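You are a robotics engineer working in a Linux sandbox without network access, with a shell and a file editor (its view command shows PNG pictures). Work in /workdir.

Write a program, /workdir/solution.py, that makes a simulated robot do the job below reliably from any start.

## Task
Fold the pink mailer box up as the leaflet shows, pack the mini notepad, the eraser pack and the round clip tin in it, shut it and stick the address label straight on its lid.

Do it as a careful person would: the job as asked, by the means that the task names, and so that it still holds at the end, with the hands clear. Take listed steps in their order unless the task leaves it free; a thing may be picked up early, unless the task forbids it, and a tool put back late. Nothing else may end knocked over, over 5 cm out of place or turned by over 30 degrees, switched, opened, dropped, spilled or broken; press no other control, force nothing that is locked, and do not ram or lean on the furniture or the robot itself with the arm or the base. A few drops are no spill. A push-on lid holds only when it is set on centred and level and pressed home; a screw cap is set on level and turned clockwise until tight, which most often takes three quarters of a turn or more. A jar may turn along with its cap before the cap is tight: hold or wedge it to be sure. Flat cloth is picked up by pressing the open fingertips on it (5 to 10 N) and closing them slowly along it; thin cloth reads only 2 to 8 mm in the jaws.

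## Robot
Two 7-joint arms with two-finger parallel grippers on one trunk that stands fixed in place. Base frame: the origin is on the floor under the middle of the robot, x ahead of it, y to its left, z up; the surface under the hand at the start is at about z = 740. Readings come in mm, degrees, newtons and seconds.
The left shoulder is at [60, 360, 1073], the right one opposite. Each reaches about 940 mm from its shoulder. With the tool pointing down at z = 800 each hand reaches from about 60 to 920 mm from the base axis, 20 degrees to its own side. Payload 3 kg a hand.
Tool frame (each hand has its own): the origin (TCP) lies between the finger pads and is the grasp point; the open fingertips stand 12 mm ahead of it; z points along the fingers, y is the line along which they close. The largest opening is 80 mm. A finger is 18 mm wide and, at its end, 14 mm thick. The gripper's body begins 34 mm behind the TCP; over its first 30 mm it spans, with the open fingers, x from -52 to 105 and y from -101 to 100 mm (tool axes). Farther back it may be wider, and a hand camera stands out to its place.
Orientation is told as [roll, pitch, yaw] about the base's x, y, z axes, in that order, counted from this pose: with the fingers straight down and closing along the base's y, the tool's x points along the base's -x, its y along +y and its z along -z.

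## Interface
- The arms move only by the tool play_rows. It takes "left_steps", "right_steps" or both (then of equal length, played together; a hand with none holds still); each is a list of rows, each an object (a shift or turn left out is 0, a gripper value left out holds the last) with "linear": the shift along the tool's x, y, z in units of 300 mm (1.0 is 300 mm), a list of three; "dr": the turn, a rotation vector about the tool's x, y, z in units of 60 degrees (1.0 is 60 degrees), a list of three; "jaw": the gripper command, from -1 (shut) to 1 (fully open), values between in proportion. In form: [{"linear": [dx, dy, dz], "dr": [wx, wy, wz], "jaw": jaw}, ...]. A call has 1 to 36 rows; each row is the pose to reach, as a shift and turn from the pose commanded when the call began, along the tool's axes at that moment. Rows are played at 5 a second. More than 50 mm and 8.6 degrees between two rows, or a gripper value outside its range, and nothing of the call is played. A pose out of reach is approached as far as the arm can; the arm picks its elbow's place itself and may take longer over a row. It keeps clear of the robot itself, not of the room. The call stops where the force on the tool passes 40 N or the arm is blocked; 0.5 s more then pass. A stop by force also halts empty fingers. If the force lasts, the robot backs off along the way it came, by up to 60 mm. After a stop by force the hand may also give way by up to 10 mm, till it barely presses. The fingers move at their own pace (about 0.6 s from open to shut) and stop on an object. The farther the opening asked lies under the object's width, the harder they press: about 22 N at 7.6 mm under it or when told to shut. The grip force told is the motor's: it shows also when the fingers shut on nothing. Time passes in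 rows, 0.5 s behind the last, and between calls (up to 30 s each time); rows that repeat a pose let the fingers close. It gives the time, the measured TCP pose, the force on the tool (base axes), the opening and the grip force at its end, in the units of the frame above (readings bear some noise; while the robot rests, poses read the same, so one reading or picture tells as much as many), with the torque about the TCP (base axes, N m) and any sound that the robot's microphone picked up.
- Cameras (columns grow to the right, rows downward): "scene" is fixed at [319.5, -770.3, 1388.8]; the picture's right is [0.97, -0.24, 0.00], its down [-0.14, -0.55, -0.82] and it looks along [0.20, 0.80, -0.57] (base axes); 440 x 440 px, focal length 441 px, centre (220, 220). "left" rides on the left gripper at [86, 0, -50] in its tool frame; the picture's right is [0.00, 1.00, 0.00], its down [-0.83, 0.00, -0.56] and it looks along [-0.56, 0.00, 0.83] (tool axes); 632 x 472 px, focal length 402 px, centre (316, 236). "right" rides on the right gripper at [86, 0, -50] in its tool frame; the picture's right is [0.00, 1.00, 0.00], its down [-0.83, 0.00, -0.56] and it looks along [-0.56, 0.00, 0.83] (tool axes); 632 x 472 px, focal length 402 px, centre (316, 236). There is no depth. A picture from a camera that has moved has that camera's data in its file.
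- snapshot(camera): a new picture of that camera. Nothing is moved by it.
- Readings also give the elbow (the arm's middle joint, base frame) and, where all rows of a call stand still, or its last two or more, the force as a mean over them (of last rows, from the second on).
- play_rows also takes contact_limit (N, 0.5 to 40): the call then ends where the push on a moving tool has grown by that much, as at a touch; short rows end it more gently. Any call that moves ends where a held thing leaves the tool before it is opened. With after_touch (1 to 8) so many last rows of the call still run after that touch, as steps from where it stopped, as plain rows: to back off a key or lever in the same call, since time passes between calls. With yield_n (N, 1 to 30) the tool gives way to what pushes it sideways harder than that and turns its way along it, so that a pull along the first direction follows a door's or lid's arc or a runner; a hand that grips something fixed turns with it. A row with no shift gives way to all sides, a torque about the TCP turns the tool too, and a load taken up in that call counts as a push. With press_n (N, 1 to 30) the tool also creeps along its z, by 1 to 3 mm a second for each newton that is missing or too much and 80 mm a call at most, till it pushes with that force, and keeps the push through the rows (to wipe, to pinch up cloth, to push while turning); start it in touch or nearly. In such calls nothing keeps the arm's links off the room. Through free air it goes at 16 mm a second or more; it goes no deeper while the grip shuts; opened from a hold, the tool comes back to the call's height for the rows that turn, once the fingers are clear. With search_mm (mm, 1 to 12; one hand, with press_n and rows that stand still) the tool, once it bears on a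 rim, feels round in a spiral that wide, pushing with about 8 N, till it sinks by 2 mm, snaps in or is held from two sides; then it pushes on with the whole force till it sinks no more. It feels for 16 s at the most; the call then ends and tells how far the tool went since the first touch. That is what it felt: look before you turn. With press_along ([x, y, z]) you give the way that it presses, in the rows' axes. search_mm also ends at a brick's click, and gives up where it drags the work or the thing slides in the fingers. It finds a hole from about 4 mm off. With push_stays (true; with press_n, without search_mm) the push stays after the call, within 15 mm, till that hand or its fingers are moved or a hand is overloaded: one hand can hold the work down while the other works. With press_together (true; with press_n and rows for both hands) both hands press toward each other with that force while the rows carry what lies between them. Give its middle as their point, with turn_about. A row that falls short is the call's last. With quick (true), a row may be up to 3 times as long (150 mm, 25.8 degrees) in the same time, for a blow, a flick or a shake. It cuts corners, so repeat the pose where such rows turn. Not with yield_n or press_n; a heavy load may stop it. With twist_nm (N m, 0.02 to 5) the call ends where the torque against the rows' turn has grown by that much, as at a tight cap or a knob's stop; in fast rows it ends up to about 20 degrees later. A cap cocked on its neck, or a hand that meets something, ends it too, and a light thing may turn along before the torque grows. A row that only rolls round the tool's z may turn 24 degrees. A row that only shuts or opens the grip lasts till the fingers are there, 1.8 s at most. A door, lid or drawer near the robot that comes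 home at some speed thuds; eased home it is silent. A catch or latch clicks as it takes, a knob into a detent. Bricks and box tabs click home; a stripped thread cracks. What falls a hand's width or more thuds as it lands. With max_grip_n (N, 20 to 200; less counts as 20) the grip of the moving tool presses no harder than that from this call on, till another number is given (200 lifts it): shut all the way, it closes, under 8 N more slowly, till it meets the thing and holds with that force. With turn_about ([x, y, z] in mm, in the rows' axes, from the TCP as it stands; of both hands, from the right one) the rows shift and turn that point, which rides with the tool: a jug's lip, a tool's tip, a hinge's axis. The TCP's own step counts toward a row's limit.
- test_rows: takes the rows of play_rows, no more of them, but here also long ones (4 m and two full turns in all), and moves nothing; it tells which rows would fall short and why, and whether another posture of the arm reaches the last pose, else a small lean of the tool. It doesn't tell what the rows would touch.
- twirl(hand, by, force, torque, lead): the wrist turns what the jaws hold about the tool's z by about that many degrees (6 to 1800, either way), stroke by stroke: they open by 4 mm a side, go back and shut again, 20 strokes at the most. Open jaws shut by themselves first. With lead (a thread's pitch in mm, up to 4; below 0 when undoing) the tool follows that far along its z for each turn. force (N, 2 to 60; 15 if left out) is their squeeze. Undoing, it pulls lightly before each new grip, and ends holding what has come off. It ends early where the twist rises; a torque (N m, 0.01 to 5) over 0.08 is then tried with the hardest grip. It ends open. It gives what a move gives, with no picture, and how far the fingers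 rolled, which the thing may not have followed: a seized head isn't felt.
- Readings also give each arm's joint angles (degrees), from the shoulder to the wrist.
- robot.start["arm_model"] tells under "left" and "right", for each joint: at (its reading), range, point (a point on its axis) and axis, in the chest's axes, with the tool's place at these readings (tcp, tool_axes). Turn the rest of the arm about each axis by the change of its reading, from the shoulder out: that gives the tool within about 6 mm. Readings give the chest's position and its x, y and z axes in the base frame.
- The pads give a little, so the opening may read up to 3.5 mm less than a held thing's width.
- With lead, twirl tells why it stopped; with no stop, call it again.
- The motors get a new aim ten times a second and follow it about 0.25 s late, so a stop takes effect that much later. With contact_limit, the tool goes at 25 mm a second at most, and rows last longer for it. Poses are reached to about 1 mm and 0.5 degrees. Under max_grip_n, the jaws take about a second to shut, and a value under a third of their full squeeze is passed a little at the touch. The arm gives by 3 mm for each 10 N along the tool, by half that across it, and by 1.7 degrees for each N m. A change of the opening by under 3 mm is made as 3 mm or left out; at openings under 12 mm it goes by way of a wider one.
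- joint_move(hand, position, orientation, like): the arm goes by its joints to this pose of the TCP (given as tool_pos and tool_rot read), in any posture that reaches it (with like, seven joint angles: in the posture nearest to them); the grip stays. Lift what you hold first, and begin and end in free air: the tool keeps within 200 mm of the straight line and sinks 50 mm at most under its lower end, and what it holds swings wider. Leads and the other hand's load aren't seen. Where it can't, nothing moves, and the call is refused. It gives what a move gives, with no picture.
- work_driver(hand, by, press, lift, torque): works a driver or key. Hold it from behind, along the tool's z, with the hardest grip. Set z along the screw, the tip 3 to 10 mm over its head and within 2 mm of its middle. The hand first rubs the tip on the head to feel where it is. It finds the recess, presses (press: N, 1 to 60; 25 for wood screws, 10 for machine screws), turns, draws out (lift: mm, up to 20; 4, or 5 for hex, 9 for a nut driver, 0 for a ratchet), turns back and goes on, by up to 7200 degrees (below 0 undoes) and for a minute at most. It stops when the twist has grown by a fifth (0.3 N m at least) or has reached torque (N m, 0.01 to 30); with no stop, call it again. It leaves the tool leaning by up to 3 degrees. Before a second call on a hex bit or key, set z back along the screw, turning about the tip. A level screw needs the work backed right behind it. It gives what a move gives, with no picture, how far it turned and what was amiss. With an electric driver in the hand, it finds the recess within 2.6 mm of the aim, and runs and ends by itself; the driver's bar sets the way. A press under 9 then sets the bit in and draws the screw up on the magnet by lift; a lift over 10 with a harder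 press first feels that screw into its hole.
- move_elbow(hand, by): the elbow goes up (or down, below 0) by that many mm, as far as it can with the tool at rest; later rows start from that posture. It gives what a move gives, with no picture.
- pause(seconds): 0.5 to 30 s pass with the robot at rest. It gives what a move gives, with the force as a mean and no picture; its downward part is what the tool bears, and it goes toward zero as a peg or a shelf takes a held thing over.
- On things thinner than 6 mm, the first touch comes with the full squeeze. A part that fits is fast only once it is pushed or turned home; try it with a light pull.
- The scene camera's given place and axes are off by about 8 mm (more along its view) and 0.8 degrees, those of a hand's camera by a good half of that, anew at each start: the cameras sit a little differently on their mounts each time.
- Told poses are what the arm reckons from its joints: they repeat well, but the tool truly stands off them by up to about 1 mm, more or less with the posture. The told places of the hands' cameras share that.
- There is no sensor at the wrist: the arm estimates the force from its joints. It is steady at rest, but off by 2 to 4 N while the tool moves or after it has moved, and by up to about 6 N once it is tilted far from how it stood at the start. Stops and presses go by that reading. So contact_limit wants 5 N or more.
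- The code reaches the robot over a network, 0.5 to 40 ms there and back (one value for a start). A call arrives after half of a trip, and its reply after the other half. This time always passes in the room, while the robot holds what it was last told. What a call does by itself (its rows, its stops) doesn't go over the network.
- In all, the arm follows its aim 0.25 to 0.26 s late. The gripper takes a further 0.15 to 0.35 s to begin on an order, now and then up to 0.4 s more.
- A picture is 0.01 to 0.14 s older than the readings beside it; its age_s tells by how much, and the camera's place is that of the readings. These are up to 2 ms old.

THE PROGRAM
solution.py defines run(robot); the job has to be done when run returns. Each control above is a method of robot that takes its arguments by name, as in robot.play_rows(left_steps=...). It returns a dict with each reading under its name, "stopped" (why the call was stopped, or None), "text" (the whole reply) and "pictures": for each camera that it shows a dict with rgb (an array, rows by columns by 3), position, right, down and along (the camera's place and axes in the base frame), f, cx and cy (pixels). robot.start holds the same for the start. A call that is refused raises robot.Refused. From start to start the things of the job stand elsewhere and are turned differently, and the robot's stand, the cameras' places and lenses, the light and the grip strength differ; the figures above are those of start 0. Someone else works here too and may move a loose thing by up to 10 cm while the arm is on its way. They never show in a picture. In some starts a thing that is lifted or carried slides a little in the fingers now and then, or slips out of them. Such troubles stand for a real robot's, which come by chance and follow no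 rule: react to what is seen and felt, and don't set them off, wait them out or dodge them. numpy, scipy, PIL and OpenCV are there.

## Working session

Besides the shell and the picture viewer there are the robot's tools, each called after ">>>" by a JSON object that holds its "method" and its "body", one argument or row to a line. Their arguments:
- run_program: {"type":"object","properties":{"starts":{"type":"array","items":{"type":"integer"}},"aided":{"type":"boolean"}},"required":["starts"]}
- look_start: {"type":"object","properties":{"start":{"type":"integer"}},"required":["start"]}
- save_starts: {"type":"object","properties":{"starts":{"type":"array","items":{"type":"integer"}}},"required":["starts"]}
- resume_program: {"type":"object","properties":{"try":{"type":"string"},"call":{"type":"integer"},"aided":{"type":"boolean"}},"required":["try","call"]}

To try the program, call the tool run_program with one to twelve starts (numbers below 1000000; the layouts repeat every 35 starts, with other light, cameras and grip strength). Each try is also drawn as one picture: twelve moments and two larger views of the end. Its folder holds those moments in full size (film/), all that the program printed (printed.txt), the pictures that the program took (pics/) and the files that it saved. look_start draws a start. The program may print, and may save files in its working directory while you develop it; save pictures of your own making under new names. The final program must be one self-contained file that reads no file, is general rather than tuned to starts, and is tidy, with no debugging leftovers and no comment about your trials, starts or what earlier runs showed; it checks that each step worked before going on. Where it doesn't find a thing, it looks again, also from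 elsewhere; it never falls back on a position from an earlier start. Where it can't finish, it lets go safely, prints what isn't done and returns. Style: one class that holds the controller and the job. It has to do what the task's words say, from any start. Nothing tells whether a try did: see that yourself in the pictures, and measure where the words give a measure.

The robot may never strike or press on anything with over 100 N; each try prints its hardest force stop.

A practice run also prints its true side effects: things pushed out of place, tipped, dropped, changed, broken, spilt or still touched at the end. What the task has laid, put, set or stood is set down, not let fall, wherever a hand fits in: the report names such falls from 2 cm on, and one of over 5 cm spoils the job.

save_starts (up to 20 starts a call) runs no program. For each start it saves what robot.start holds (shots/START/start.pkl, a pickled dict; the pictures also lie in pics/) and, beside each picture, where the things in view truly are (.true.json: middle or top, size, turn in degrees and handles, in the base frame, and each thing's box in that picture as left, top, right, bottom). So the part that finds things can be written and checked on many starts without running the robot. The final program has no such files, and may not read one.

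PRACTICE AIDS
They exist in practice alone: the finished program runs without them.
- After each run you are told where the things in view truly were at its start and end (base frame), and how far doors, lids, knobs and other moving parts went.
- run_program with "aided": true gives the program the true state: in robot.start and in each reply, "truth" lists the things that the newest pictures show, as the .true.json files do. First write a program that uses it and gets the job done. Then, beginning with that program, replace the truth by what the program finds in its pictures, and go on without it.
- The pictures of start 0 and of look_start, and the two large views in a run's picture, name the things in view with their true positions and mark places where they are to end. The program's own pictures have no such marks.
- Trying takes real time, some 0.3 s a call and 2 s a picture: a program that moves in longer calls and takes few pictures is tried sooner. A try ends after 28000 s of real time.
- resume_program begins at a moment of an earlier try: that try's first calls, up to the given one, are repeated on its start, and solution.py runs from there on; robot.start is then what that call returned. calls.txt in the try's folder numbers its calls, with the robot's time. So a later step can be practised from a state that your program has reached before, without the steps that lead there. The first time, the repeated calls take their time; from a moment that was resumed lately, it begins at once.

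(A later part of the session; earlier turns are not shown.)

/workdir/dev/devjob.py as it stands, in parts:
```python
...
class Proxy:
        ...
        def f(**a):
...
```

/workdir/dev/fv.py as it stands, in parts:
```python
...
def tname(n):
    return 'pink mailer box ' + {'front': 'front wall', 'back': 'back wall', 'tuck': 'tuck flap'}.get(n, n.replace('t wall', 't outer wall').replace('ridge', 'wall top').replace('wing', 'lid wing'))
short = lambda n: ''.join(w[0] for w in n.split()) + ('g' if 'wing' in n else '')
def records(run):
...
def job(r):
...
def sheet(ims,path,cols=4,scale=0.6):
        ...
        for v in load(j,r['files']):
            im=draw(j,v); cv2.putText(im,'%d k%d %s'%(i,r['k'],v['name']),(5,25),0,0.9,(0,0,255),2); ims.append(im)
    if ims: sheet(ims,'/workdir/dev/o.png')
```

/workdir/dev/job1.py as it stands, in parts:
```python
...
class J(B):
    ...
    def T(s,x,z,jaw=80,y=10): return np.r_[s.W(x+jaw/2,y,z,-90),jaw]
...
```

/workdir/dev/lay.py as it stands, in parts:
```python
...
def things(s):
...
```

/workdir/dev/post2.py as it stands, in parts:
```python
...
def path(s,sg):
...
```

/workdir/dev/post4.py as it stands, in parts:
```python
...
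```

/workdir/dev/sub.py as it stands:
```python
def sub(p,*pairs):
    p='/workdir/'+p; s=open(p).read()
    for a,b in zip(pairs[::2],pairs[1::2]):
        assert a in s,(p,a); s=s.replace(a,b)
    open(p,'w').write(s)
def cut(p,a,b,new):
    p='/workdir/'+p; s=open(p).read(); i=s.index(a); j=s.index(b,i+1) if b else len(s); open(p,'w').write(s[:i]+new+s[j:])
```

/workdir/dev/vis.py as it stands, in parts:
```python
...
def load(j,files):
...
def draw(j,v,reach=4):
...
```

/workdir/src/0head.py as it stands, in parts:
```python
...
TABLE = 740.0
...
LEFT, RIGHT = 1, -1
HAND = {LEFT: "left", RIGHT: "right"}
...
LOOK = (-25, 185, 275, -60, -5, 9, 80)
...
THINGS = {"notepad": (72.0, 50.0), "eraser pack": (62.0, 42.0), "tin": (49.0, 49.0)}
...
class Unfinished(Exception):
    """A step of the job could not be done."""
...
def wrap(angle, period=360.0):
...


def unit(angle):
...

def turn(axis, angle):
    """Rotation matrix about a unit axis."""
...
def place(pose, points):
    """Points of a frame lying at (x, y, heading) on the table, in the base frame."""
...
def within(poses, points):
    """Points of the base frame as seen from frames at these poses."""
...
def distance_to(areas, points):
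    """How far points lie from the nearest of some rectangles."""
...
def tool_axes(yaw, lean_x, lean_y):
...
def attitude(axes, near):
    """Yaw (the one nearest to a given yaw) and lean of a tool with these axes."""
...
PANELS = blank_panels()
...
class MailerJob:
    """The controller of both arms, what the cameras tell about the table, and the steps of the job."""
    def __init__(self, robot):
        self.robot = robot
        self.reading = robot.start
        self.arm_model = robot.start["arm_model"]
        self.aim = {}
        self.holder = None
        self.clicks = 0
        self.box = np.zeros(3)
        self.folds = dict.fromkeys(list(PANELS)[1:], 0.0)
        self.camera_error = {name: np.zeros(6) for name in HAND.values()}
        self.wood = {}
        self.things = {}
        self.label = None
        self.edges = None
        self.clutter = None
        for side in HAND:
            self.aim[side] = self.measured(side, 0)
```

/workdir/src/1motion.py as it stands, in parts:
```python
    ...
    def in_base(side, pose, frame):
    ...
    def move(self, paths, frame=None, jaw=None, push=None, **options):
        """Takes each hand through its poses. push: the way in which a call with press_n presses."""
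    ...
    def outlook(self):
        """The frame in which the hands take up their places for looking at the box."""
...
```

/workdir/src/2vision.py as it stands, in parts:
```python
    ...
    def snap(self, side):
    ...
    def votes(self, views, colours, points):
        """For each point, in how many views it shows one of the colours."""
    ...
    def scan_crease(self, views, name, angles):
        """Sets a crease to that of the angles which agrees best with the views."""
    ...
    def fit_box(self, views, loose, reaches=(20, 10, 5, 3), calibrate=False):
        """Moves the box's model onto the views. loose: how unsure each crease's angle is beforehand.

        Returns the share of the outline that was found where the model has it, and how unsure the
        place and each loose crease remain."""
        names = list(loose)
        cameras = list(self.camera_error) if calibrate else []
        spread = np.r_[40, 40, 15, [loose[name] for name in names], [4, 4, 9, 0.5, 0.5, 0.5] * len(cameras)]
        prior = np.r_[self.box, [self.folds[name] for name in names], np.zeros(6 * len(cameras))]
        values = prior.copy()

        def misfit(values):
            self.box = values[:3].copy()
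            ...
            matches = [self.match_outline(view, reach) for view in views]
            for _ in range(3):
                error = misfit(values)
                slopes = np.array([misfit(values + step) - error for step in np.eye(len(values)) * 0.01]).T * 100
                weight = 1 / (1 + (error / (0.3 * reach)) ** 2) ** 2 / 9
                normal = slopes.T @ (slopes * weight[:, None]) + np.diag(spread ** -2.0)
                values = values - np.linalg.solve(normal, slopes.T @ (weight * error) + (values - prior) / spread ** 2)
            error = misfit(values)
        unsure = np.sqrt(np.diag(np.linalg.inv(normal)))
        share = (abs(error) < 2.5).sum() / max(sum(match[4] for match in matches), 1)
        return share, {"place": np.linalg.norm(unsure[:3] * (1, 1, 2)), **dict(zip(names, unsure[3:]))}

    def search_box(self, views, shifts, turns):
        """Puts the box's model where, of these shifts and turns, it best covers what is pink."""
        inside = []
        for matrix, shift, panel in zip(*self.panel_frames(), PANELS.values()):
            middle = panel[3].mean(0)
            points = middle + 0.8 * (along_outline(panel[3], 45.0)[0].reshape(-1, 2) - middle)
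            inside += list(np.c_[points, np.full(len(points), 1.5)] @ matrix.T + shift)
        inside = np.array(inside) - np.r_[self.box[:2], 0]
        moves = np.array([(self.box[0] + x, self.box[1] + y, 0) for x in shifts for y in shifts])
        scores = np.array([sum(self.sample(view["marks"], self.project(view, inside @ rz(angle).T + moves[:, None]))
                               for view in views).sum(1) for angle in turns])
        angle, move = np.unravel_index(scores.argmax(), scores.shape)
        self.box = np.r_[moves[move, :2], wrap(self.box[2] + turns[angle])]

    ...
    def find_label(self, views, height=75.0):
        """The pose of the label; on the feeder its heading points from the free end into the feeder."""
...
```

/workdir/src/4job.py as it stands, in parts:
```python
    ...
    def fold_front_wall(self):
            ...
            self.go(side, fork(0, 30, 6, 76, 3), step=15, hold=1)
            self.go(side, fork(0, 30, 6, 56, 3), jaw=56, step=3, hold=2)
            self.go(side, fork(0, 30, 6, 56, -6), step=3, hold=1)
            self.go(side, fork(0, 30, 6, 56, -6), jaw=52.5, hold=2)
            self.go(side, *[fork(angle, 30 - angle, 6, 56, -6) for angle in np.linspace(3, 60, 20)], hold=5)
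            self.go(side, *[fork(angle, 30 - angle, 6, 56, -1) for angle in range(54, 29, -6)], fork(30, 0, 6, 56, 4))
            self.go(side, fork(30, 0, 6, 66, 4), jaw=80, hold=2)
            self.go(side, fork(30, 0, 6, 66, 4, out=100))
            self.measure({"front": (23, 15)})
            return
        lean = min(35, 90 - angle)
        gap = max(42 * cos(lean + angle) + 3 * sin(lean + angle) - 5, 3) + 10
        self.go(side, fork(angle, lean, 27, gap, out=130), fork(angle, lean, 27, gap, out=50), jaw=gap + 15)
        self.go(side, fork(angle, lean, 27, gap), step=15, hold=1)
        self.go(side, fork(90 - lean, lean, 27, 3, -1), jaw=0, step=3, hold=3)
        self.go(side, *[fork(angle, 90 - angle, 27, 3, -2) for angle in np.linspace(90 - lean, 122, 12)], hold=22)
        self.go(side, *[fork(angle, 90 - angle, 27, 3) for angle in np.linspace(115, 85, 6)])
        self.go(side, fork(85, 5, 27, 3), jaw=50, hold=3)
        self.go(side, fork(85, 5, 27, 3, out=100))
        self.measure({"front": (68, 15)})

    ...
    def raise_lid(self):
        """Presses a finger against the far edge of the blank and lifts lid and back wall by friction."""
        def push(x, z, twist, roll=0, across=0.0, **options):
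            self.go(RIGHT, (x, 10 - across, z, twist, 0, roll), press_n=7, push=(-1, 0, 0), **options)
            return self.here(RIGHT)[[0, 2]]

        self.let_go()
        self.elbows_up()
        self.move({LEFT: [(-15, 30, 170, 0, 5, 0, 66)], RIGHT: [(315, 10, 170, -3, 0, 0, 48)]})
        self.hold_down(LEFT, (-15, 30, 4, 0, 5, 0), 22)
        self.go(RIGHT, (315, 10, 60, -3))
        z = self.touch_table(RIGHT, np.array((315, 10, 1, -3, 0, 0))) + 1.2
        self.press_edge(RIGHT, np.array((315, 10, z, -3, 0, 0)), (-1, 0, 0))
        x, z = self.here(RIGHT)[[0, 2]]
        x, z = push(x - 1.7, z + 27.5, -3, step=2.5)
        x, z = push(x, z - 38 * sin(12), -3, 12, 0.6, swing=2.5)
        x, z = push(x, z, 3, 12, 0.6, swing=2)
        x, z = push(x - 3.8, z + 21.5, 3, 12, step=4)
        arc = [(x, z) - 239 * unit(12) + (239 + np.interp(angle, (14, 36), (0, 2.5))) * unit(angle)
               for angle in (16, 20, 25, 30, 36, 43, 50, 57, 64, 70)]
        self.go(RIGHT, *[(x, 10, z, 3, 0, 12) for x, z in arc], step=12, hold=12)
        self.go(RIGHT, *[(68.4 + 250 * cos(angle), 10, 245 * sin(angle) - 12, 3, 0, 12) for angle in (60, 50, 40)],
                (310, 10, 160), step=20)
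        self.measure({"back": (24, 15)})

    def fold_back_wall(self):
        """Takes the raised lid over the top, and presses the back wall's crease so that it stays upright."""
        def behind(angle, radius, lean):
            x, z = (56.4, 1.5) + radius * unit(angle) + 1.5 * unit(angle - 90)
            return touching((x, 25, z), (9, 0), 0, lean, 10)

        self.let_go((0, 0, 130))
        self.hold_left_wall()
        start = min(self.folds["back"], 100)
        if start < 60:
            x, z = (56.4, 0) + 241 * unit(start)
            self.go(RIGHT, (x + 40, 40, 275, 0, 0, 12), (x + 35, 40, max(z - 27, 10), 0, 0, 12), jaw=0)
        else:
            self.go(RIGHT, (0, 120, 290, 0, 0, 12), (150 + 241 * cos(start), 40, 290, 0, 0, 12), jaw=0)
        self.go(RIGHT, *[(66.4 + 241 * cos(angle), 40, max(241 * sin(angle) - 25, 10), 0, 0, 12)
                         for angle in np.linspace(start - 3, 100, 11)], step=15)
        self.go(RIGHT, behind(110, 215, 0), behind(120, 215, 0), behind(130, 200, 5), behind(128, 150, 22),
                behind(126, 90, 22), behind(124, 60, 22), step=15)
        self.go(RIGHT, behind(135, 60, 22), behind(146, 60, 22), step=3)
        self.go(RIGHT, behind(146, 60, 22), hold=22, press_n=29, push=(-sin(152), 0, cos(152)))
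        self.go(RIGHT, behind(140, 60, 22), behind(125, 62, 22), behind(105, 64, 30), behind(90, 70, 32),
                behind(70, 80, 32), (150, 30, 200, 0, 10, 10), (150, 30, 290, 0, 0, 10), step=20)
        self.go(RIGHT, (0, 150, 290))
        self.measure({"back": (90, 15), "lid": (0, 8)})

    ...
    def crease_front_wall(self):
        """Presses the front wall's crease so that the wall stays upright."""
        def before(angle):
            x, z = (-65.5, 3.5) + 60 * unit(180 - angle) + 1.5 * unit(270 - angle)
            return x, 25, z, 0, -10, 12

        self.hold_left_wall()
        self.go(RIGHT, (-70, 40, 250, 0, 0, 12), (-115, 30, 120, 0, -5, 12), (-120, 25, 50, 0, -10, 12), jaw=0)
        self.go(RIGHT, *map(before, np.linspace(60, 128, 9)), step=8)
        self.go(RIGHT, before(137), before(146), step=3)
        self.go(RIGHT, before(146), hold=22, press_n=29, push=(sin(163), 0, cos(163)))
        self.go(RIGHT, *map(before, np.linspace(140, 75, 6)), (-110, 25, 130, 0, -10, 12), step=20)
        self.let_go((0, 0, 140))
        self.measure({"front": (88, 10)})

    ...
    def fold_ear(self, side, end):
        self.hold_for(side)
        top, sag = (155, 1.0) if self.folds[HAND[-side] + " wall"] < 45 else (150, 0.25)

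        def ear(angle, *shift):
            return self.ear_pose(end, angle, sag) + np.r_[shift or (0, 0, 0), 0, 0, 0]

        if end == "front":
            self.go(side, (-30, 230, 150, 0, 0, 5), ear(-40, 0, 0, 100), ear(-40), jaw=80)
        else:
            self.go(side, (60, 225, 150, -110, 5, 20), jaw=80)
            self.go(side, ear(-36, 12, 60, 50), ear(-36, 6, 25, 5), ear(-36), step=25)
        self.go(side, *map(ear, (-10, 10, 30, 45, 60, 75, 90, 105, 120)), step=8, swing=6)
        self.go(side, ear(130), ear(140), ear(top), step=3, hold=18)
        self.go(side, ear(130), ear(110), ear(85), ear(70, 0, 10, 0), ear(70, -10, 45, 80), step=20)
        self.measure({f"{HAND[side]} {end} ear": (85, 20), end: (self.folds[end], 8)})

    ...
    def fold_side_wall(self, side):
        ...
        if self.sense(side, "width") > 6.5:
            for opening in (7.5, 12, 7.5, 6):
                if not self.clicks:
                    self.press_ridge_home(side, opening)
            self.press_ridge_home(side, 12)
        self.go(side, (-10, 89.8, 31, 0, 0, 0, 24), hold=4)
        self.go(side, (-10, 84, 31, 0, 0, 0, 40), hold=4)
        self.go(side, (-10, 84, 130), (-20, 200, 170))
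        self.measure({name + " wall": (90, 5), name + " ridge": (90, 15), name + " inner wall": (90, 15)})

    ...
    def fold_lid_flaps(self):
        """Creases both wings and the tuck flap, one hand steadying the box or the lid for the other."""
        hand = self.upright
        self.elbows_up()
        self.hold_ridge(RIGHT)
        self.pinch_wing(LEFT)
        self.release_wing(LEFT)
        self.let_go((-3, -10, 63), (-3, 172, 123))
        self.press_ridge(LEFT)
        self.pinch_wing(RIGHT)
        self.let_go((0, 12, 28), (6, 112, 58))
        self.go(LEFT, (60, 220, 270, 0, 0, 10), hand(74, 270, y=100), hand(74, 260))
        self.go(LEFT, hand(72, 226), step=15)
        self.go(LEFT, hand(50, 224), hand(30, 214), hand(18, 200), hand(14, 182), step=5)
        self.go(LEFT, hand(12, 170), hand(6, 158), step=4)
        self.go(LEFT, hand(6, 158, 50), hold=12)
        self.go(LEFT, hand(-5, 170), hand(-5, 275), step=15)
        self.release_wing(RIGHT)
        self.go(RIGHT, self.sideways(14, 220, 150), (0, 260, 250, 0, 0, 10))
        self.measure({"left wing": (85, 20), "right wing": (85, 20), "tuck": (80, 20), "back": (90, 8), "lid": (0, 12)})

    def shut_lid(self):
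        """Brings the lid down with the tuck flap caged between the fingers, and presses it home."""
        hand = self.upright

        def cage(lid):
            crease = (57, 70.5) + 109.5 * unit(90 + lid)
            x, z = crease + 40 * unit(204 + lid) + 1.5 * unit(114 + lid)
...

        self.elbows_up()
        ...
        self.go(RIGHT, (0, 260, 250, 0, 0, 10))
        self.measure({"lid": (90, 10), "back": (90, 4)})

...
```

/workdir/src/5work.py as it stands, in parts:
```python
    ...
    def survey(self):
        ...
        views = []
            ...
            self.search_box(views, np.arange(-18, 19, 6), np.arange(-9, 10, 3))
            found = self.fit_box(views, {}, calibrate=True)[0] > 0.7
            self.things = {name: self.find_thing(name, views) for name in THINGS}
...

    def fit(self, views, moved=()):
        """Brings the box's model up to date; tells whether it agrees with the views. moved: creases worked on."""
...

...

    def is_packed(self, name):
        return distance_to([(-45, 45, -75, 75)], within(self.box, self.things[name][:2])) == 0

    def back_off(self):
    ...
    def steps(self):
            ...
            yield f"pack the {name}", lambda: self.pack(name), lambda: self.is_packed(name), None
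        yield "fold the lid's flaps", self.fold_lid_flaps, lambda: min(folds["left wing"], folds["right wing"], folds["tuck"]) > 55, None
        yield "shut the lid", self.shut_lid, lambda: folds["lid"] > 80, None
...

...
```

View /workdir/dev/o.png

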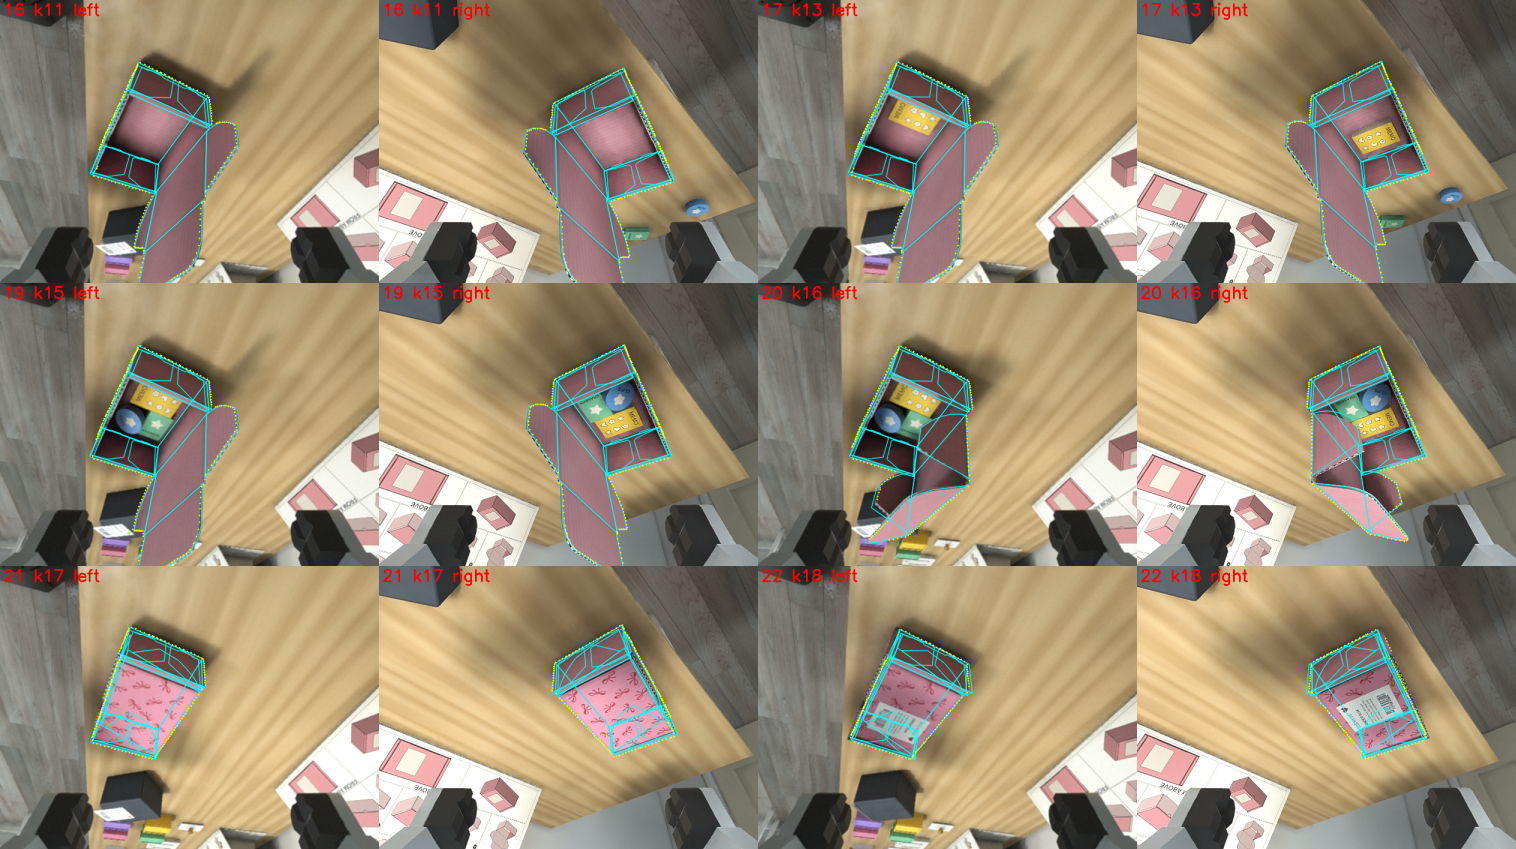

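```bash
cd /workdir && cat > /tmp/p.py <<'EOF'
import sys; sys.path.insert(0,'/workdir/dev')
from sub import *
cut('src/5work.py','    def fit(self','    def is_packed','''    def fit(self, views, moved=None):
        """Brings the box's model up to date, and returns the share of its outline that the views bear out.

        moved: for creases that have been worked on, the most that they can be bent."""
        moved = moved or {}
        loose = {name: 4 for name, angle in self.folds.items() if angle or name in moved}
        start, results = (self.box, dict(self.folds)), []
        for reach in (0, 40, 140):
            self.box = start[0]
            self.folds.update(start[1])
            if reach:
                self.search_box(views, np.linspace(-reach, reach, 15), np.linspace(-reach, reach, 15) * 0.35)
                self.search_box(views, np.arange(-12, 13, 4), np.arange(-6, 7, 2))
            for _ in range(2):
                for name, most in moved.items():
                    self.scan_crease(views, name, np.arange(most, -30 if "ear" in name else -6, -3.0))
                share = self.fit_box(views, loose)
            results.append((share, self.box, dict(self.folds)))
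            if share > 0.7:
                break
        share, self.box, folds = max(results, key=lambda result: result[0])
        self.folds.update(folds)
        return share

    def measure(self, expected=None):
        """Looks at the box with the free hands, from other places too if need be, and returns the views.

        expected: for creases that have been worked on, their likely and their largest angle."""
        expected = expected or {}
        self.folds.update({name: float(angle) for name, (angle, _) in expected.items()})
        start, views = (self.box, dict(self.folds)), []
        for shift in ((0, 0, 0), (30, 40, 70), (-70, 80, 70)):
            sides = [side for side in HAND if side != self.holder]
            self.move({side: [np.add(LOOK, (*shift, 0, 0, 0, 0))] for side in sides}, frame=self.outlook(), hold=1)
            views += [self.snap(side) for side in sides]
            if self.fit(views, {name: most for name, (_, most) in expected.items()}) > 0.5:
                return views
            self.box = start[0]
            self.folds.update(start[1])
        raise Unfinished("the box is not to be seen in the shape that it should have")

''')
sub('src/5work.py','calibrate=True)[0] > 0.7','calibrate=True) > 0.7')
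cut('src/2vision.py','        unsure = np.sqrt(np.diag','    def search_box','''        return (abs(error) < 2.5).sum() / max(sum(match[4] for match in matches), 1)

''')
sub('src/2vision.py','''        Returns the share of the outline that was found where the model has it, and how unsure the
        place and each loose crease remain."""''','''        Returns the share of the outline that was found where the model has it."""''')
sub('src/4job.py','{"front": (23, 15)}','{"front": (23, 80)}','{"front": (68, 15)}','{"front": (68, 100)}','{"back": (24, 15)}','{"back": (24, 90)}',
 '{"back": (90, 15), "lid": (0, 8)}','{"back": (88, 110), "lid": (2, 30), "left back ear": (-18, 10), "right back ear": (-18, 10)}',
 '{"front": (88, 10)}','{"front": (88, 110), "left front ear": (-18, 10), "right front ear": (-18, 10)}',
 '{f"{HAND[side]} {end} ear": (85, 20), end: (self.folds[end], 8)}','{end: (self.folds[end], 100), f"{HAND[side]} {end} ear": (85, 115)}',
 '''self.measure({name + " wall": (90, 5), name + " ridge": (90, 15), name + " inner wall": (90, 15)})''',
 '''walls = {"front": (88, 95), "back": (88, 95)}
        if self.clicks:
            self.folds.update({f"{name} {part}": 90.0 for part in ("wall", "ridge", "inner wall", "front ear", "back ear")})
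            self.measure(walls)
        else:
            self.measure({f"{name} wall": (90, 93), f"{name} ridge": (70, 90), f"{name} inner wall": (90, 120), **walls})''',
 '{"left wing": (85, 20), "right wing": (85, 20), "tuck": (80, 20), "back": (90, 8), "lid": (0, 12)}','{"lid": (0, 30), "left wing": (100, 130), "right wing": (100, 130), "tuck": (65, 110)}',
 '{"lid": (90, 10), "back": (90, 4)}','{"lid": (90, 90), "tuck": (90, 90)}')
EOF
python /tmp/p.py && cat > dev/fe.py <<'EOF'
"""sequential offline evaluation: fe.py run mode [draw idx...]  mode: ok | fail | N (prior offset)"""
from fv import *
import time
def expected(r,f):
    L=list(r['loose']); k=r['k']
    if not L: return {}
    if k in(1,2): return {'front':((23,80),(68,100))[k-1]}
    if k==3: return {'back':(24,90)}
    if k==4: return {"back": (88, 110), "lid": (2, 30), "left back ear": (-18, 10), "right back ear": (-18, 10)}
    if k==5: return {"front": (88, 110), "left front ear": (-18, 10), "right front ear": (-18, 10)}
    if k in(6,7,9,10): return {L[1]:(f[L[1]],100),L[0]:(85,115)}
    if k in(8,11):
        n=L[0].split()[0]; return {f"{n} wall": (90, 93), f"{n} ridge": (70, 90), f"{n} inner wall": (90, 120),"front": (88, 95), "back": (88, 95)}
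    if k==16: return {"lid": (0, 30), "left wing": (100, 130), "right wing": (100, 130), "tuck": (65, 110)}
    if k==17: return {"lid": (90, 90), "tuck": (90, 90)}
R=records(sys.argv[1]); mode=sys.argv[2]; show=list(map(int,sys.argv[3:])); folds=dict(R[0]['folds']); ims=[]; rng=np.random.default_rng(1)
def one(r,pics,E,off=0):
    j=job(pics); j.folds=dict(folds); j.folds.update({n:float(a[0]) for n,a in E.items()}); V=load(j,pics['files']); t=time.time()
    if off: j.box=j.box+np.r_[off*unit(rng.uniform(0,360)),off*rng.choice([-.3,.3])]
    q=j.fit(V,{n:a[1] for n,a in E.items()}); T=pics['truth']; b=T.get('pink mailer box')
    e=wrap(j.box-np.r_[b['centre'][:2],b['yaw']+90]) if b else ''
    return j,V,' '.join(map(str,['k%d'%r['k'],'%.0f'%(100*q),e,*['%s=%.0f/%s'%(short(n),j.folds[n],'%.0f'%T[tname(n)]['now'] if tname(n) in T else '') for n in j.folds if n in E and (mode in('ok','fail'))],'%.0fs'%(time.time()-t)]))
for i,r in enumerate(R):
    if len(r['files'])<len(r['n']): continue
    E=expected(r,folds)
    if mode=='fail' and E: j,V,s=one(r,R[i-1],E); print(i,s)
    elif mode not in('ok','fail'): j,V,s=one(r,r,E,int(mode)); print(s,end=' | ')
    j2,V2,s=one(r,r,E); folds=dict(j2.folds)
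    if mode=='ok': j,V=j2,V2; print(i,s)
    if i in show:
        for v in V:
            im=draw(j,v); cv2.putText(im,'%d k%d %s'%(i,r['k'],v['name']),(5,25),0,0.9,(0,0,255),2); ims.append(im)
if ims: sheet(ims,'/workdir/dev/o.png')
EOF
nproc; (python dev/fe.py 078_start0 ok > /tmp/a & python dev/fe.py 078_start32 fail > /tmp/b & python dev/fe.py 078_start32 20 > /tmp/c & python dev/fe.py 078_start32 90 > /tmp/d; wait); for f in a b c d; do cat /tmp/$f; echo; echo; done
```

```text
2
0 k1 89 [-0.4 -0.6 -0. ] 0s
1 k1 100 [-0.1 -0.2  0.7] 1s
2 k1 100 [-0.1 -0.2  0.4] f=24/ 3s
3 k2 100 [ 0.1 -0.3  0.4] f=69/ 5s
4 k3 82 [1.4 1.2 0.3] b=26/25 2s
5 k4 92 [0.9 0.8 0.5] b=87/87 l=2/1 lbe=-20/-20 rbe=-19/ 5s
6 k5 97 [ 0.3 -0.7  0.5] 1s
7 k5 83 [-0.2 -0.3  0. ] 2s
8 k5 86 [ 0.9 -0.6  0.5] 1s
9 k5 93 [ 0.3 -0.9  0.2] f=91/ lfe=-21/-21 rfe=-21/-20 6s
10 k6 96 [ 0.3 -1.4  0.2] 1s
11 k6 86 [0.7 1.2 0.7] f=76/75 rfe=88/89 5s
12 k7 87 [0.8 1.8 0.6] b=73/74 rbe=88/ 5s
13 k8 91 [ 0.6 -1.2  0.7] f=90/ b=86/ rw=6/ rr=-7/ riw=55/43 19s
14 k8 96 [-0.1 -0.1 -0.3] f=91/ b=88/ rw=89/90 rr=89/80 riw=95/100 17s
15 k9 85 [ 0.2 -0.8 -0.3] f=89/90 lfe=88/88 5s
16 k10 89 [-0.3 -1.1  0.7] b=89/89 lbe=82/ 6s
17 k11 93 [-0.1 -0.3  0.3] f=91/ b=91/ lw=-3/ lr=11/ liw=-4/ 21s
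18 k13 94 [ 0.2 -1.  -0.1] 1s
19 k14 95 [-0.1 -0.3  0.4] 1s
20 k15 95 [-0.2 -0.5  0.4] 2s
21 k16 98 [ 0.6 -0.7  0.1] l=-2/-0 t=67/65 lwg=100/98 rwg=103/104 17s
22 k17 89 [-0.1  0.9  0.7] l=89/89 t=78/91 9s
23 k18 78 [0.4 1.6 0.3] 1s


2 k1 100 [ 1.1 -0.1  0.2] f=-0/ 3s
3 k2 100 [1.  1.  0.1] f=22/ 6s
5 k3 100 [ 0.6  0.1 -0. ] b=0/ 3s
6 k4 80 [ 0.9  0.6 -0.1] b=25/24 l=3/3 lbe=-1/0 rbe=-1/0 4s
7 k5 93 [1.4 0.7 0.1] f=66/66 lfe=-0/0 rfe=0/0 5s
9 k6 98 [ 0.4  0.5 -0. ] f=88/ rfe=-17/-18 10s
10 k7 88 [ 1.1  0.8 -0.2] b=82/82 rbe=-19/ 4s
11 k8 90 [0.5 0.6 0.6] f=73/73 b=73/74 rw=-3/ rr=-3/ riw=15/ 9s
13 k9 80 [ 0.7 -0.1  0.6] f=89/ lfe=-18/-18 10s
14 k10 67 [ 1.6 -0.7  0. ] b=88/89 lbe=-19/ 17s
15 k11 78 [-0.4  0.5 -0.5] f=86/89 b=88/89 lw=-2/ lr=8/ liw=-4/ 9s
16 k11 88 [-0.  -0.6  0.7] f=89/ b=89/ lw=89/90 lr=81/79 liw=96/ 14s
20 k16 92 [-0.3  0.3 -0.3] l=4/3 t=3/1 lwg=1/0 rwg=2/0 14s
21 k17 91 [ 0.5 -0.7  0.2] l=1/2 t=66/66 5s


k1 87 [ 0.1  0.3 -0.4] 0s | k1 100 [ 1.1 -0.1  0.2] 0s | k1 100 [1.  1.  0.1] 3s | k2 100 [ 0.6  0.3 -0.3] 5s | k3 100 [ 0.8  0.  -0. ] 0s | k3 80 [ 0.5  0.1 -0.1] 2s | k4 93 [1.4 0.7 0.1] 4s | k5 78 [ 0.5 -0.  -0.2] 7s | k6 97 [ 0.4  0.5 -0. ] 1s | k6 88 [ 1.1  0.8 -0.2] 10s | k7 90 [0.5 0.5 0.6] 4s | k8 94 [1.3 0.7 0. ] 17s | k9 80 [ 0.7 -0.1  0.6] 1s | k9 68 [ 3.9 -1.4  0.6] 16s | k10 80 [-0.8  0.8 -0.6] 6s | k11 89 [-0.1 -0.6  0.5] 14s | k11 86 [ 0.1 -0.7  0.2] 17s | k13 85 [ 0.1 -0.4  0.5] 1s | k14 88 [ 0.4  0.2 -0.2] 1s | k15 79 [ 9.  -2.1 -0.3] 1s | k16 88 [ 0.3 -0.5  0.2] 11s | k17 95 [1.2 0.3 0.5] 4s | k18 78  1s | 

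k1 87 [ 0.1  0.3 -0.4] 2s | k1 100 [ 1.1 -0.1  0.2] 1s | k1 100 [1.  1.  0.1] 8s | k2 100 [ 0.7  0.3 -0.3] 12s | k3 100 [ 0.8  0.  -0. ] 2s | k3 80 [ 0.5  0.1 -0.1] 5s | k4 22 [41.3 44.2  5.6] 14s | k5 80 [ 0.6 -0.  -0.2] 20s | k6 98 [ 0.4  0.5 -0. ] 3s | k6 88 [ 1.1  0.8 -0.2] 12s | k7 90 [0.5 0.6 0.6] 12s | k8 95 [1.3 0.7 0. ] 50s | k9 83 [1.2 0.  0.8] 2s | k9 17 [ 14.4 -53.8  -5.1] 14s | k10 83 [-0.5  1.1 -0.5] 9s | k11 82 [-0.1 -0.6  0.6] 29s | k11 85 [ 0.1 -0.7  0.2] 22s | k13 87 [ 0.2 -0.4  0.6] 3s | k14 82 [ 9.1 -1.4 -0.5] 2s | k15 79 [ 8.9 -2.  -0.3] 2s | k16 90 [ 0.5 -0.6  0.1] 24s | k17 95 [1.2 0.2 0.5] 8s | k18 78  2s | 
```

```bash
cd /workdir && sed -i 's/sheet(ims,.\/workdir\/dev\/o.png.)/sheet(ims,"\/workdir\/dev\/o.png",cols=min(len(ims),4),scale=1 if len(ims)<3 else 0.6)/' dev/fe.py && python dev/fe.py 078_start32 ok 13 14 | sed -n 12,16p
```

```text
11 k8 95 [1.3 0.7 0. ] f=88/ b=87/ rw=90/90 rr=81/80 riw=96/100 10s
12 k9 79 [ 0.7 -0.1  0.6] 1s
13 k9 71 [ 2.1 -0.7  0.2] f=91/89 lfe=85/ 2s
14 k10 80 [-0.8  0.7 -0.6] b=88/89 lbe=82/ 2s
15 k11 82 [-0.1 -0.6  0.6] f=89/ b=89/ lw=89/90 lr=81/79 liw=102/ 9s
```

View /workdir/dev/o.png

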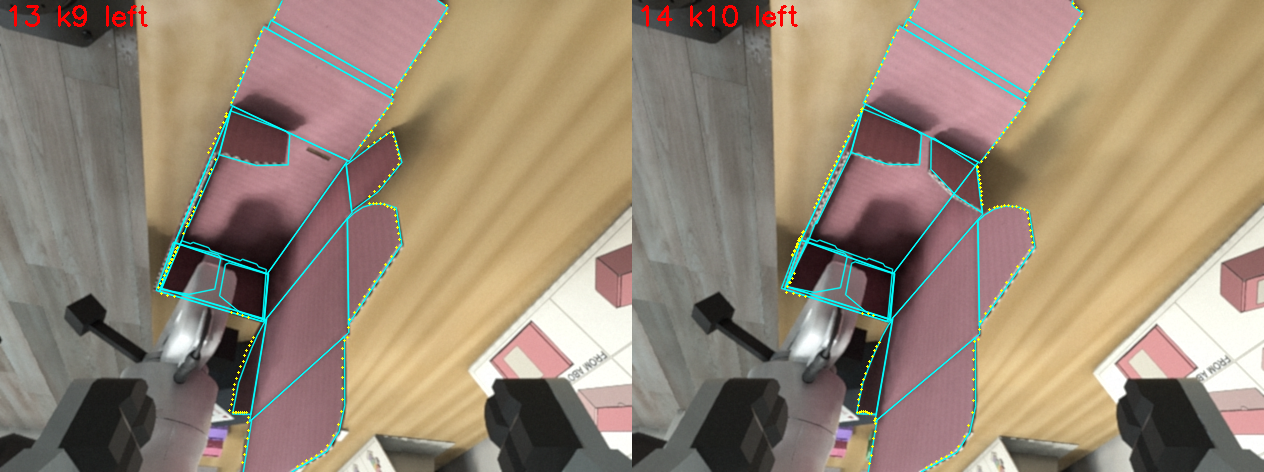

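```bash
cd /workdir && cat > /tmp/p.py <<'EOF'
import sys; sys.path.insert(0,'/workdir/dev')
from sub import *
sub('src/5work.py','loose = {name: 4 for name, angle in self.folds.items() if angle or name in moved}','loose = {name: 4 for name, angle in self.folds.items() if angle or self.folds.get(PANELS[name][0]) or name in moved}',
'''            for _ in range(2):
                for name, most in moved.items():
                    self.scan_crease(views, name, np.arange(most, -30 if "ear" in name else -6, -3.0))
''','''            for step in (6.0, 3.0):
                for name, most in moved.items():
                    angles = np.arange(most, -30 if "ear" in name else -6, -step)
                    self.scan_crease(views, name, angles[abs(angles - self.folds[name]) < (200 if step > 3 else 40)])
''','if share > 0.7:\n                break','if share > (0.7 if reach else 0.85):\n                break',
'''        """Looks at the box with the free hands, from other places too if need be, and returns the views.''','''        """Looks at the box with the free hands, from other places too if need be.''',
'''        start, views = (self.box, dict(self.folds)), []
''','''        start, self.views = (self.box, dict(self.folds)), []
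''','''            views += [self.snap(side) for side in sides]
            if self.fit(views, {name: most for name, (_, most) in expected.items()}) > 0.5:
                return views
''','''            self.views += [self.snap(side) for side in sides]
            if self.fit(self.views, {name: most for name, (_, most) in expected.items()}) > 0.5:
                return
''','''        return distance_to([(-45, 45, -75, 75)], within(self.box, self.things[name][:2])) == 0
''','''        floor = place(self.box, np.mgrid[-50:51:4, -82:83:4].reshape(2, -1).T)
        seen = self.votes(self.views, [name], np.insert(floor, 2, TABLE + 19, 1)) > 0.5
        return 16 * seen.sum() > 0.2 * np.prod(THINGS[name])
''')
sub('src/0head.py','''        self.wood = {}
''','''        self.wood = {}
        self.views = []
''')
EOF
python /tmp/p.py && cat > /tmp/t.py <<'EOF'
import sys; sys.path.insert(0,'/workdir/dev')
from fv import *
for run in('078_start0','078_start32'):
  for r in records(run):
    if r['k'] in (11,13,14,15):
        j=job(r); V=load(j,r['files'])
        floor = place(j.box, np.mgrid[-50:51:4, -82:83:4].reshape(2, -1).T)
        print(r['k'],[round(16*(j.votes(V,[n],np.insert(floor,2,TABLE+19,1))>0.5).sum()/np.prod(THINGS[n]),2) for n in THINGS],end=' ')
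    if r['k']==18:
        j=job(r); V=load(j,r['files']); print('label',[ (lambda l: l if l is None else (within(j.box,l[:2]),round(wrap(l[2]-j.box[2],180),1)))(j.find_label([v],72)) for v in V], r['truth'].get('address label'))
EOF
python /tmp/t.py; sed -n 1,39p dev/barm.py | cut -c1-170 | head -12; cat dev/post5.py | cut -c1-250; grep -n "def " dev/post4.py dev/post3.py | cut -c1-200
```

```text
11 [np.float64(0.0), np.float64(0.0), np.float64(0.0)] 13 [np.float64(0.88), np.float64(0.0), np.float64(0.0)] 14 [np.float64(0.89), np.float64(1.02), np.float64(0.0)] 15 [np.float64(0.94), np.float64(1.0), np.float64(0.65)] label [(array([-29.8, -19. ]), np.float64(-1.1)), (array([-28.2, -21.9]), np.float64(0.3))] {'name': 'address label', 'centre': [501.0, -8.0, 810.0], 'size': [64.0, 80.0, 0.0], 'yaw': -82.0, 'tilt': 2, 'foot_top_z': [809.0, 811.0]}
11 [np.float64(0.0), np.float64(0.0), np.float64(0.0)] 11 [np.float64(0.0), np.float64(0.0), np.float64(0.0)] 13 [np.float64(0.8), np.float64(0.0), np.float64(0.0)] 14 [np.float64(0.85), np.float64(0.93), np.float64(0.0)] 15 [np.float64(0.86), np.float64(0.94), np.float64(1.09)] label [None, None] {'name': 'address label', 'centre': [546.0, -19.0, 810.0], 'size': [64.0, 80.0, 0.0], 'yaw': -101.0, 'tilt': 2, 'foot_top_z': [809.0, 812.0]}
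"""batched kinematics"""
import numpy as np
from arm import AM,CH
from scipy.spatial.transform import Rotation as Rot
LO,HI=np.array(AM['right']['range']).T
def K(a): return np.array([[0,-a[2],a[1]],[a[2],0,-a[0]],[-a[1],a[0],0]])
def fk(h,q):
    m=AM[h]; n=len(q); R=np.tile(np.eye(3),(n,1,1)); t=np.zeros((n,3)); P=[];A=[]
    for i in range(7):
        p=np.array(m['point'][i]); a=np.array(m['axis'][i]); a/=np.linalg.norm(a); k=K(a)
        P.append(R@p+t+CH); A.append(R@a); th=np.radians(q[:,i]-m['at'][i])[:,None,None]
        R=R@(np.eye(3)+np.sin(th)*k+(1-np.cos(th))*k@k); t=P[-1]-CH-R@p
from post3 import *
b,k,s,psi=eval(sys.argv[1]); r=record(b); rows=batch([r[k-1][1][s]]); h=HAND[s]
q=init(h,*rows[0],np.array([float(psi)])); M,q,Q=sim(h,rows,q,1)
for (p,R),q in list(zip(rows,Q))[::int(sys.argv[2])]:
    print((p[0]-(b[0],b[1],740)).round().astype(int),np.round(attitude(R[0],0)).astype(int),q[0].round().astype(int),int(barm.swivel(h,barm.fk(h,q)[2])[0]))
dev/post4.py:6:def marg(g,s,psi):
dev/post3.py:3:def record(b):
dev/post3.py:12:def batch(paths):
dev/post3.py:17:def init(h,p,R,ps):
dev/post3.py:29:def sim(h,rows,q,rep):
```

```bash
cd /workdir && cat > /tmp/t.py <<'EOF'
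import sys; sys.path.insert(0,'/workdir/dev')
from vis import *
from scipy.spatial import cKDTree
def bx(u0,u1,v0,v1,s0,s1,d=5):
    g=np.stack(np.meshgrid(*[np.linspace(a,b,max(2,int((b-a)/d))) for a,b in((u0,u1),(v0,v1),(-s1,-s0))]),-1).reshape(-1,3); return g
H=np.r_[bx(-9,9,-16,16,0,46),bx(-31,31,-102,102,46,112),bx(30,110,-25,25,45,90),bx(-45,45,-45,45,112,300,10)]
def cloud(side,p):
    q=MailerJob.in_base(side,p,(0,0,0)); return H@tool_axes(*q[3:6]).T+q[:3]-(0,0,740)
for way in(1,-1):
    hand = attitude(tool_axes(-90 * way, -45, 0) @ turn((0, 1, 0), 40), -90 * way)
    R=cloud(RIGHT,(-26.5,20,85,*hand)); T=cKDTree(R); print(way,np.round(hand),R.min(0),R.max(0))
    res=[]
    for yaw in(-120,-90,-60,-45,-30,0,30,60,90):
        for lx in(0,15,30,40):
            for ly in(0,15,30,40):
                L=cloud(LEFT,(22,-15,76,yaw,lx,ly)); 
                if L[len(bx(-9,9,-16,16,0,46)):,2].min()<85: continue
                res.append((round(T.query(L[len(bx(-9,9,-16,16,0,46)):])[0].min()),yaw,lx,ly))
    print(sorted(res)[::-1][:14])
EOF
python /tmp/t.py; grep -n "stick_label" runs/078_start0/log.txt | cut -c1-190
```

```text
1 [-73. -37. -44.] [-241.3  -75.3   23.7] [ 34.8 207.3 299.8]
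[(1, 30, 30, 15), (0, 90, 15, 0), (0, 90, 0, 40), (0, 90, 0, 30), (0, 90, 0, 15), (0, 90, 0, 0), (0, 60, 15, 30), (0, 60, 15, 15), (0, 60, 15, 0), (0, 60, 0, 15), (0, 60, 0, 0), (0, 30, 15, 15), (0, 30, 15, 0), (0, 30, 0, 15)]
-1 [ 73. -37.  44.] [-241.3 -247.3   23.7] [ 34.8  35.3 299.8]
[(2, -120, 0, 15), (1, 90, 0, 40), (1, 60, 15, 30), (1, 60, 15, 0), (1, 30, 15, 15), (1, 0, 40, 0), (1, -90, 0, 15), (1, -120, 15, 0), (0, 90, 15, 0), (0, 90, 0, 30), (0, 90, 0, 15), (0, 90, 0, 0), (0, 60, 15, 15), (0, 60, 0, 15)]
505:1090 #547 stick_label:1260 r[-15.1 361 199 23 -0 0.3] F[1.0 2.0 -0] w80 s0 j-5 b=91 l=89 t=91 lbe=82 lfe=87 lwg=98 rw=90 rr=88 box[526 17.0 9.0] lab[39 -383 75 -23 0]
506:1095 #549 stick_label:1263 r[-13.7 360 81 -49 -16.3 -55] F[1.0 2.0 1.0] w24 s1 j-3 l=89 lbe=82 lfe=87 lwg=98 rw=90 rr=88 riw=92 rwg=103 box[526 17.0 9.0] lab[39 -383 75 -23 0]
507:1097 #550 stick_label:1264 r[13.9 372 78 -50 -16.4 -55] F[-0 0 -1.0] w24 s2 j-3 l=89 lbe=82 lfe=87 lwg=98 rw=90 rr=88 riw=92 rwg=103 box[526 17.0 9.0] lab[39 -383 75 -23 0]
508:1099 #551 stick_label:1265 r[15.1 372 86 -49 -17.1 -55] F[-2.0 -1.0 21] w1 s2 j-3 l=89 lbe=82 lfe=87 lwg=98 rw=90 rr=88 riw=92 rwg=103 box[526 17.0 9.0] lab[43 -383 84 -23 0]
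509:1102 #552 stick_label:1266 r[32 379 124 -50 -16.6 -55] F[0 1.0 -1.0] w0 s2 j-4 l=89 lbe=82 lfe=87 lwg=98 rw=90 rr=88 riw=92 box[526 17.0 9.0] lab[52 -388 103 -23 44]
510:1104 #553 stick_label:1267 r[37 381 175 -50 -16.7 -55] F[1.0 1.0 -0] w0 s1 j-3 b=91 l=89 lbe=82 lfe=87 lwg=98 rw=90 rr=88 box[526 17.0 9.0] lab[55 -388 152 -23 49]
511:1106 #554 stick_label:1268 l[40 260 220 -90 -0 30] F[-0 1.0 -2.0] w80 s-1 j-14 l=89 lbe=82 lfe=87 lwg=98 rw=90 rr=88 riw=92 box[526 17.0 9.0] lab[55 -388 152 -23 49]
512:1110 #555 stick_label:1269 r[-12.0 20 185 -72 -37 -44] F[0 1.0 0] w0 s-6 j14 f=88 b=91 l=89 t=91 lbe=82 lfe=87 lwg=98 rw=90 rr=88 riw=92 rwg=103 box[526 17.0 9.0] lab[7.9 -20 162 0 49]
513:1111 #556 stick_label:1270 r[-13.7 20 135 -73 -37 -43] F[0 1.0 1.0] w0 s-6 j13 f=88 b=91 l=89 t=91 lbe=82 lfe=87 lwg=98 rw=90 rr=88 riw=92 rwg=103 box[526 17.0 9.0] lab[5.9 -20 112 0 49]
514:1116 #557 stick_label:1271 r[-26 19.8 85 -73 -37 -44] F[2.0 0 1.0] w0 s-7 j12 f=88 b=91 l=89 t=90 lbe=82 lfe=87 lwg=98 rw=90 rr=88 riw=92 rwg=103 box[525 17.0 9.0] lab[3.9 -19.9 82 0 0]
515:1118 #558 stick_label:1272 r[-26 19.8 85 -73 -37 -44] F[1.0 1.0 0] w7 s-7 j13 f=88 b=91 l=91 t=88 lbe=82 lfe=87 lwg=98 rw=90 rr=88 riw=92 rwg=103 box[523 16.0 9.0] lab[3.0 -19.7 81 0 2.0
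516:1120 #559 stick_label:1273 r[-50 19.6 90 -73 -37 -44] F[2.0 2.0 -1.0] w6 s-7 j13 f=88 b=91 l=91 t=88 lbe=82 lfe=87 lwg=98 rw=90 rr=88 riw=92 rwg=103 box[515 13.0 8.0] lab[-8.6 -18.0 83 0
517:1122 #560 stick_label:1274 r[-80 20 140 -73 -37 -44] F[2.0 3.0 -0] w6 s-6 j16 f=88 b=91 l=91 t=88 lbe=82 lfe=87 lwg=98 rw=90 rr=88 riw=92 rwg=103 box[515 13.0 8.0] lab[-16.8 -18.8 70 0 2
```

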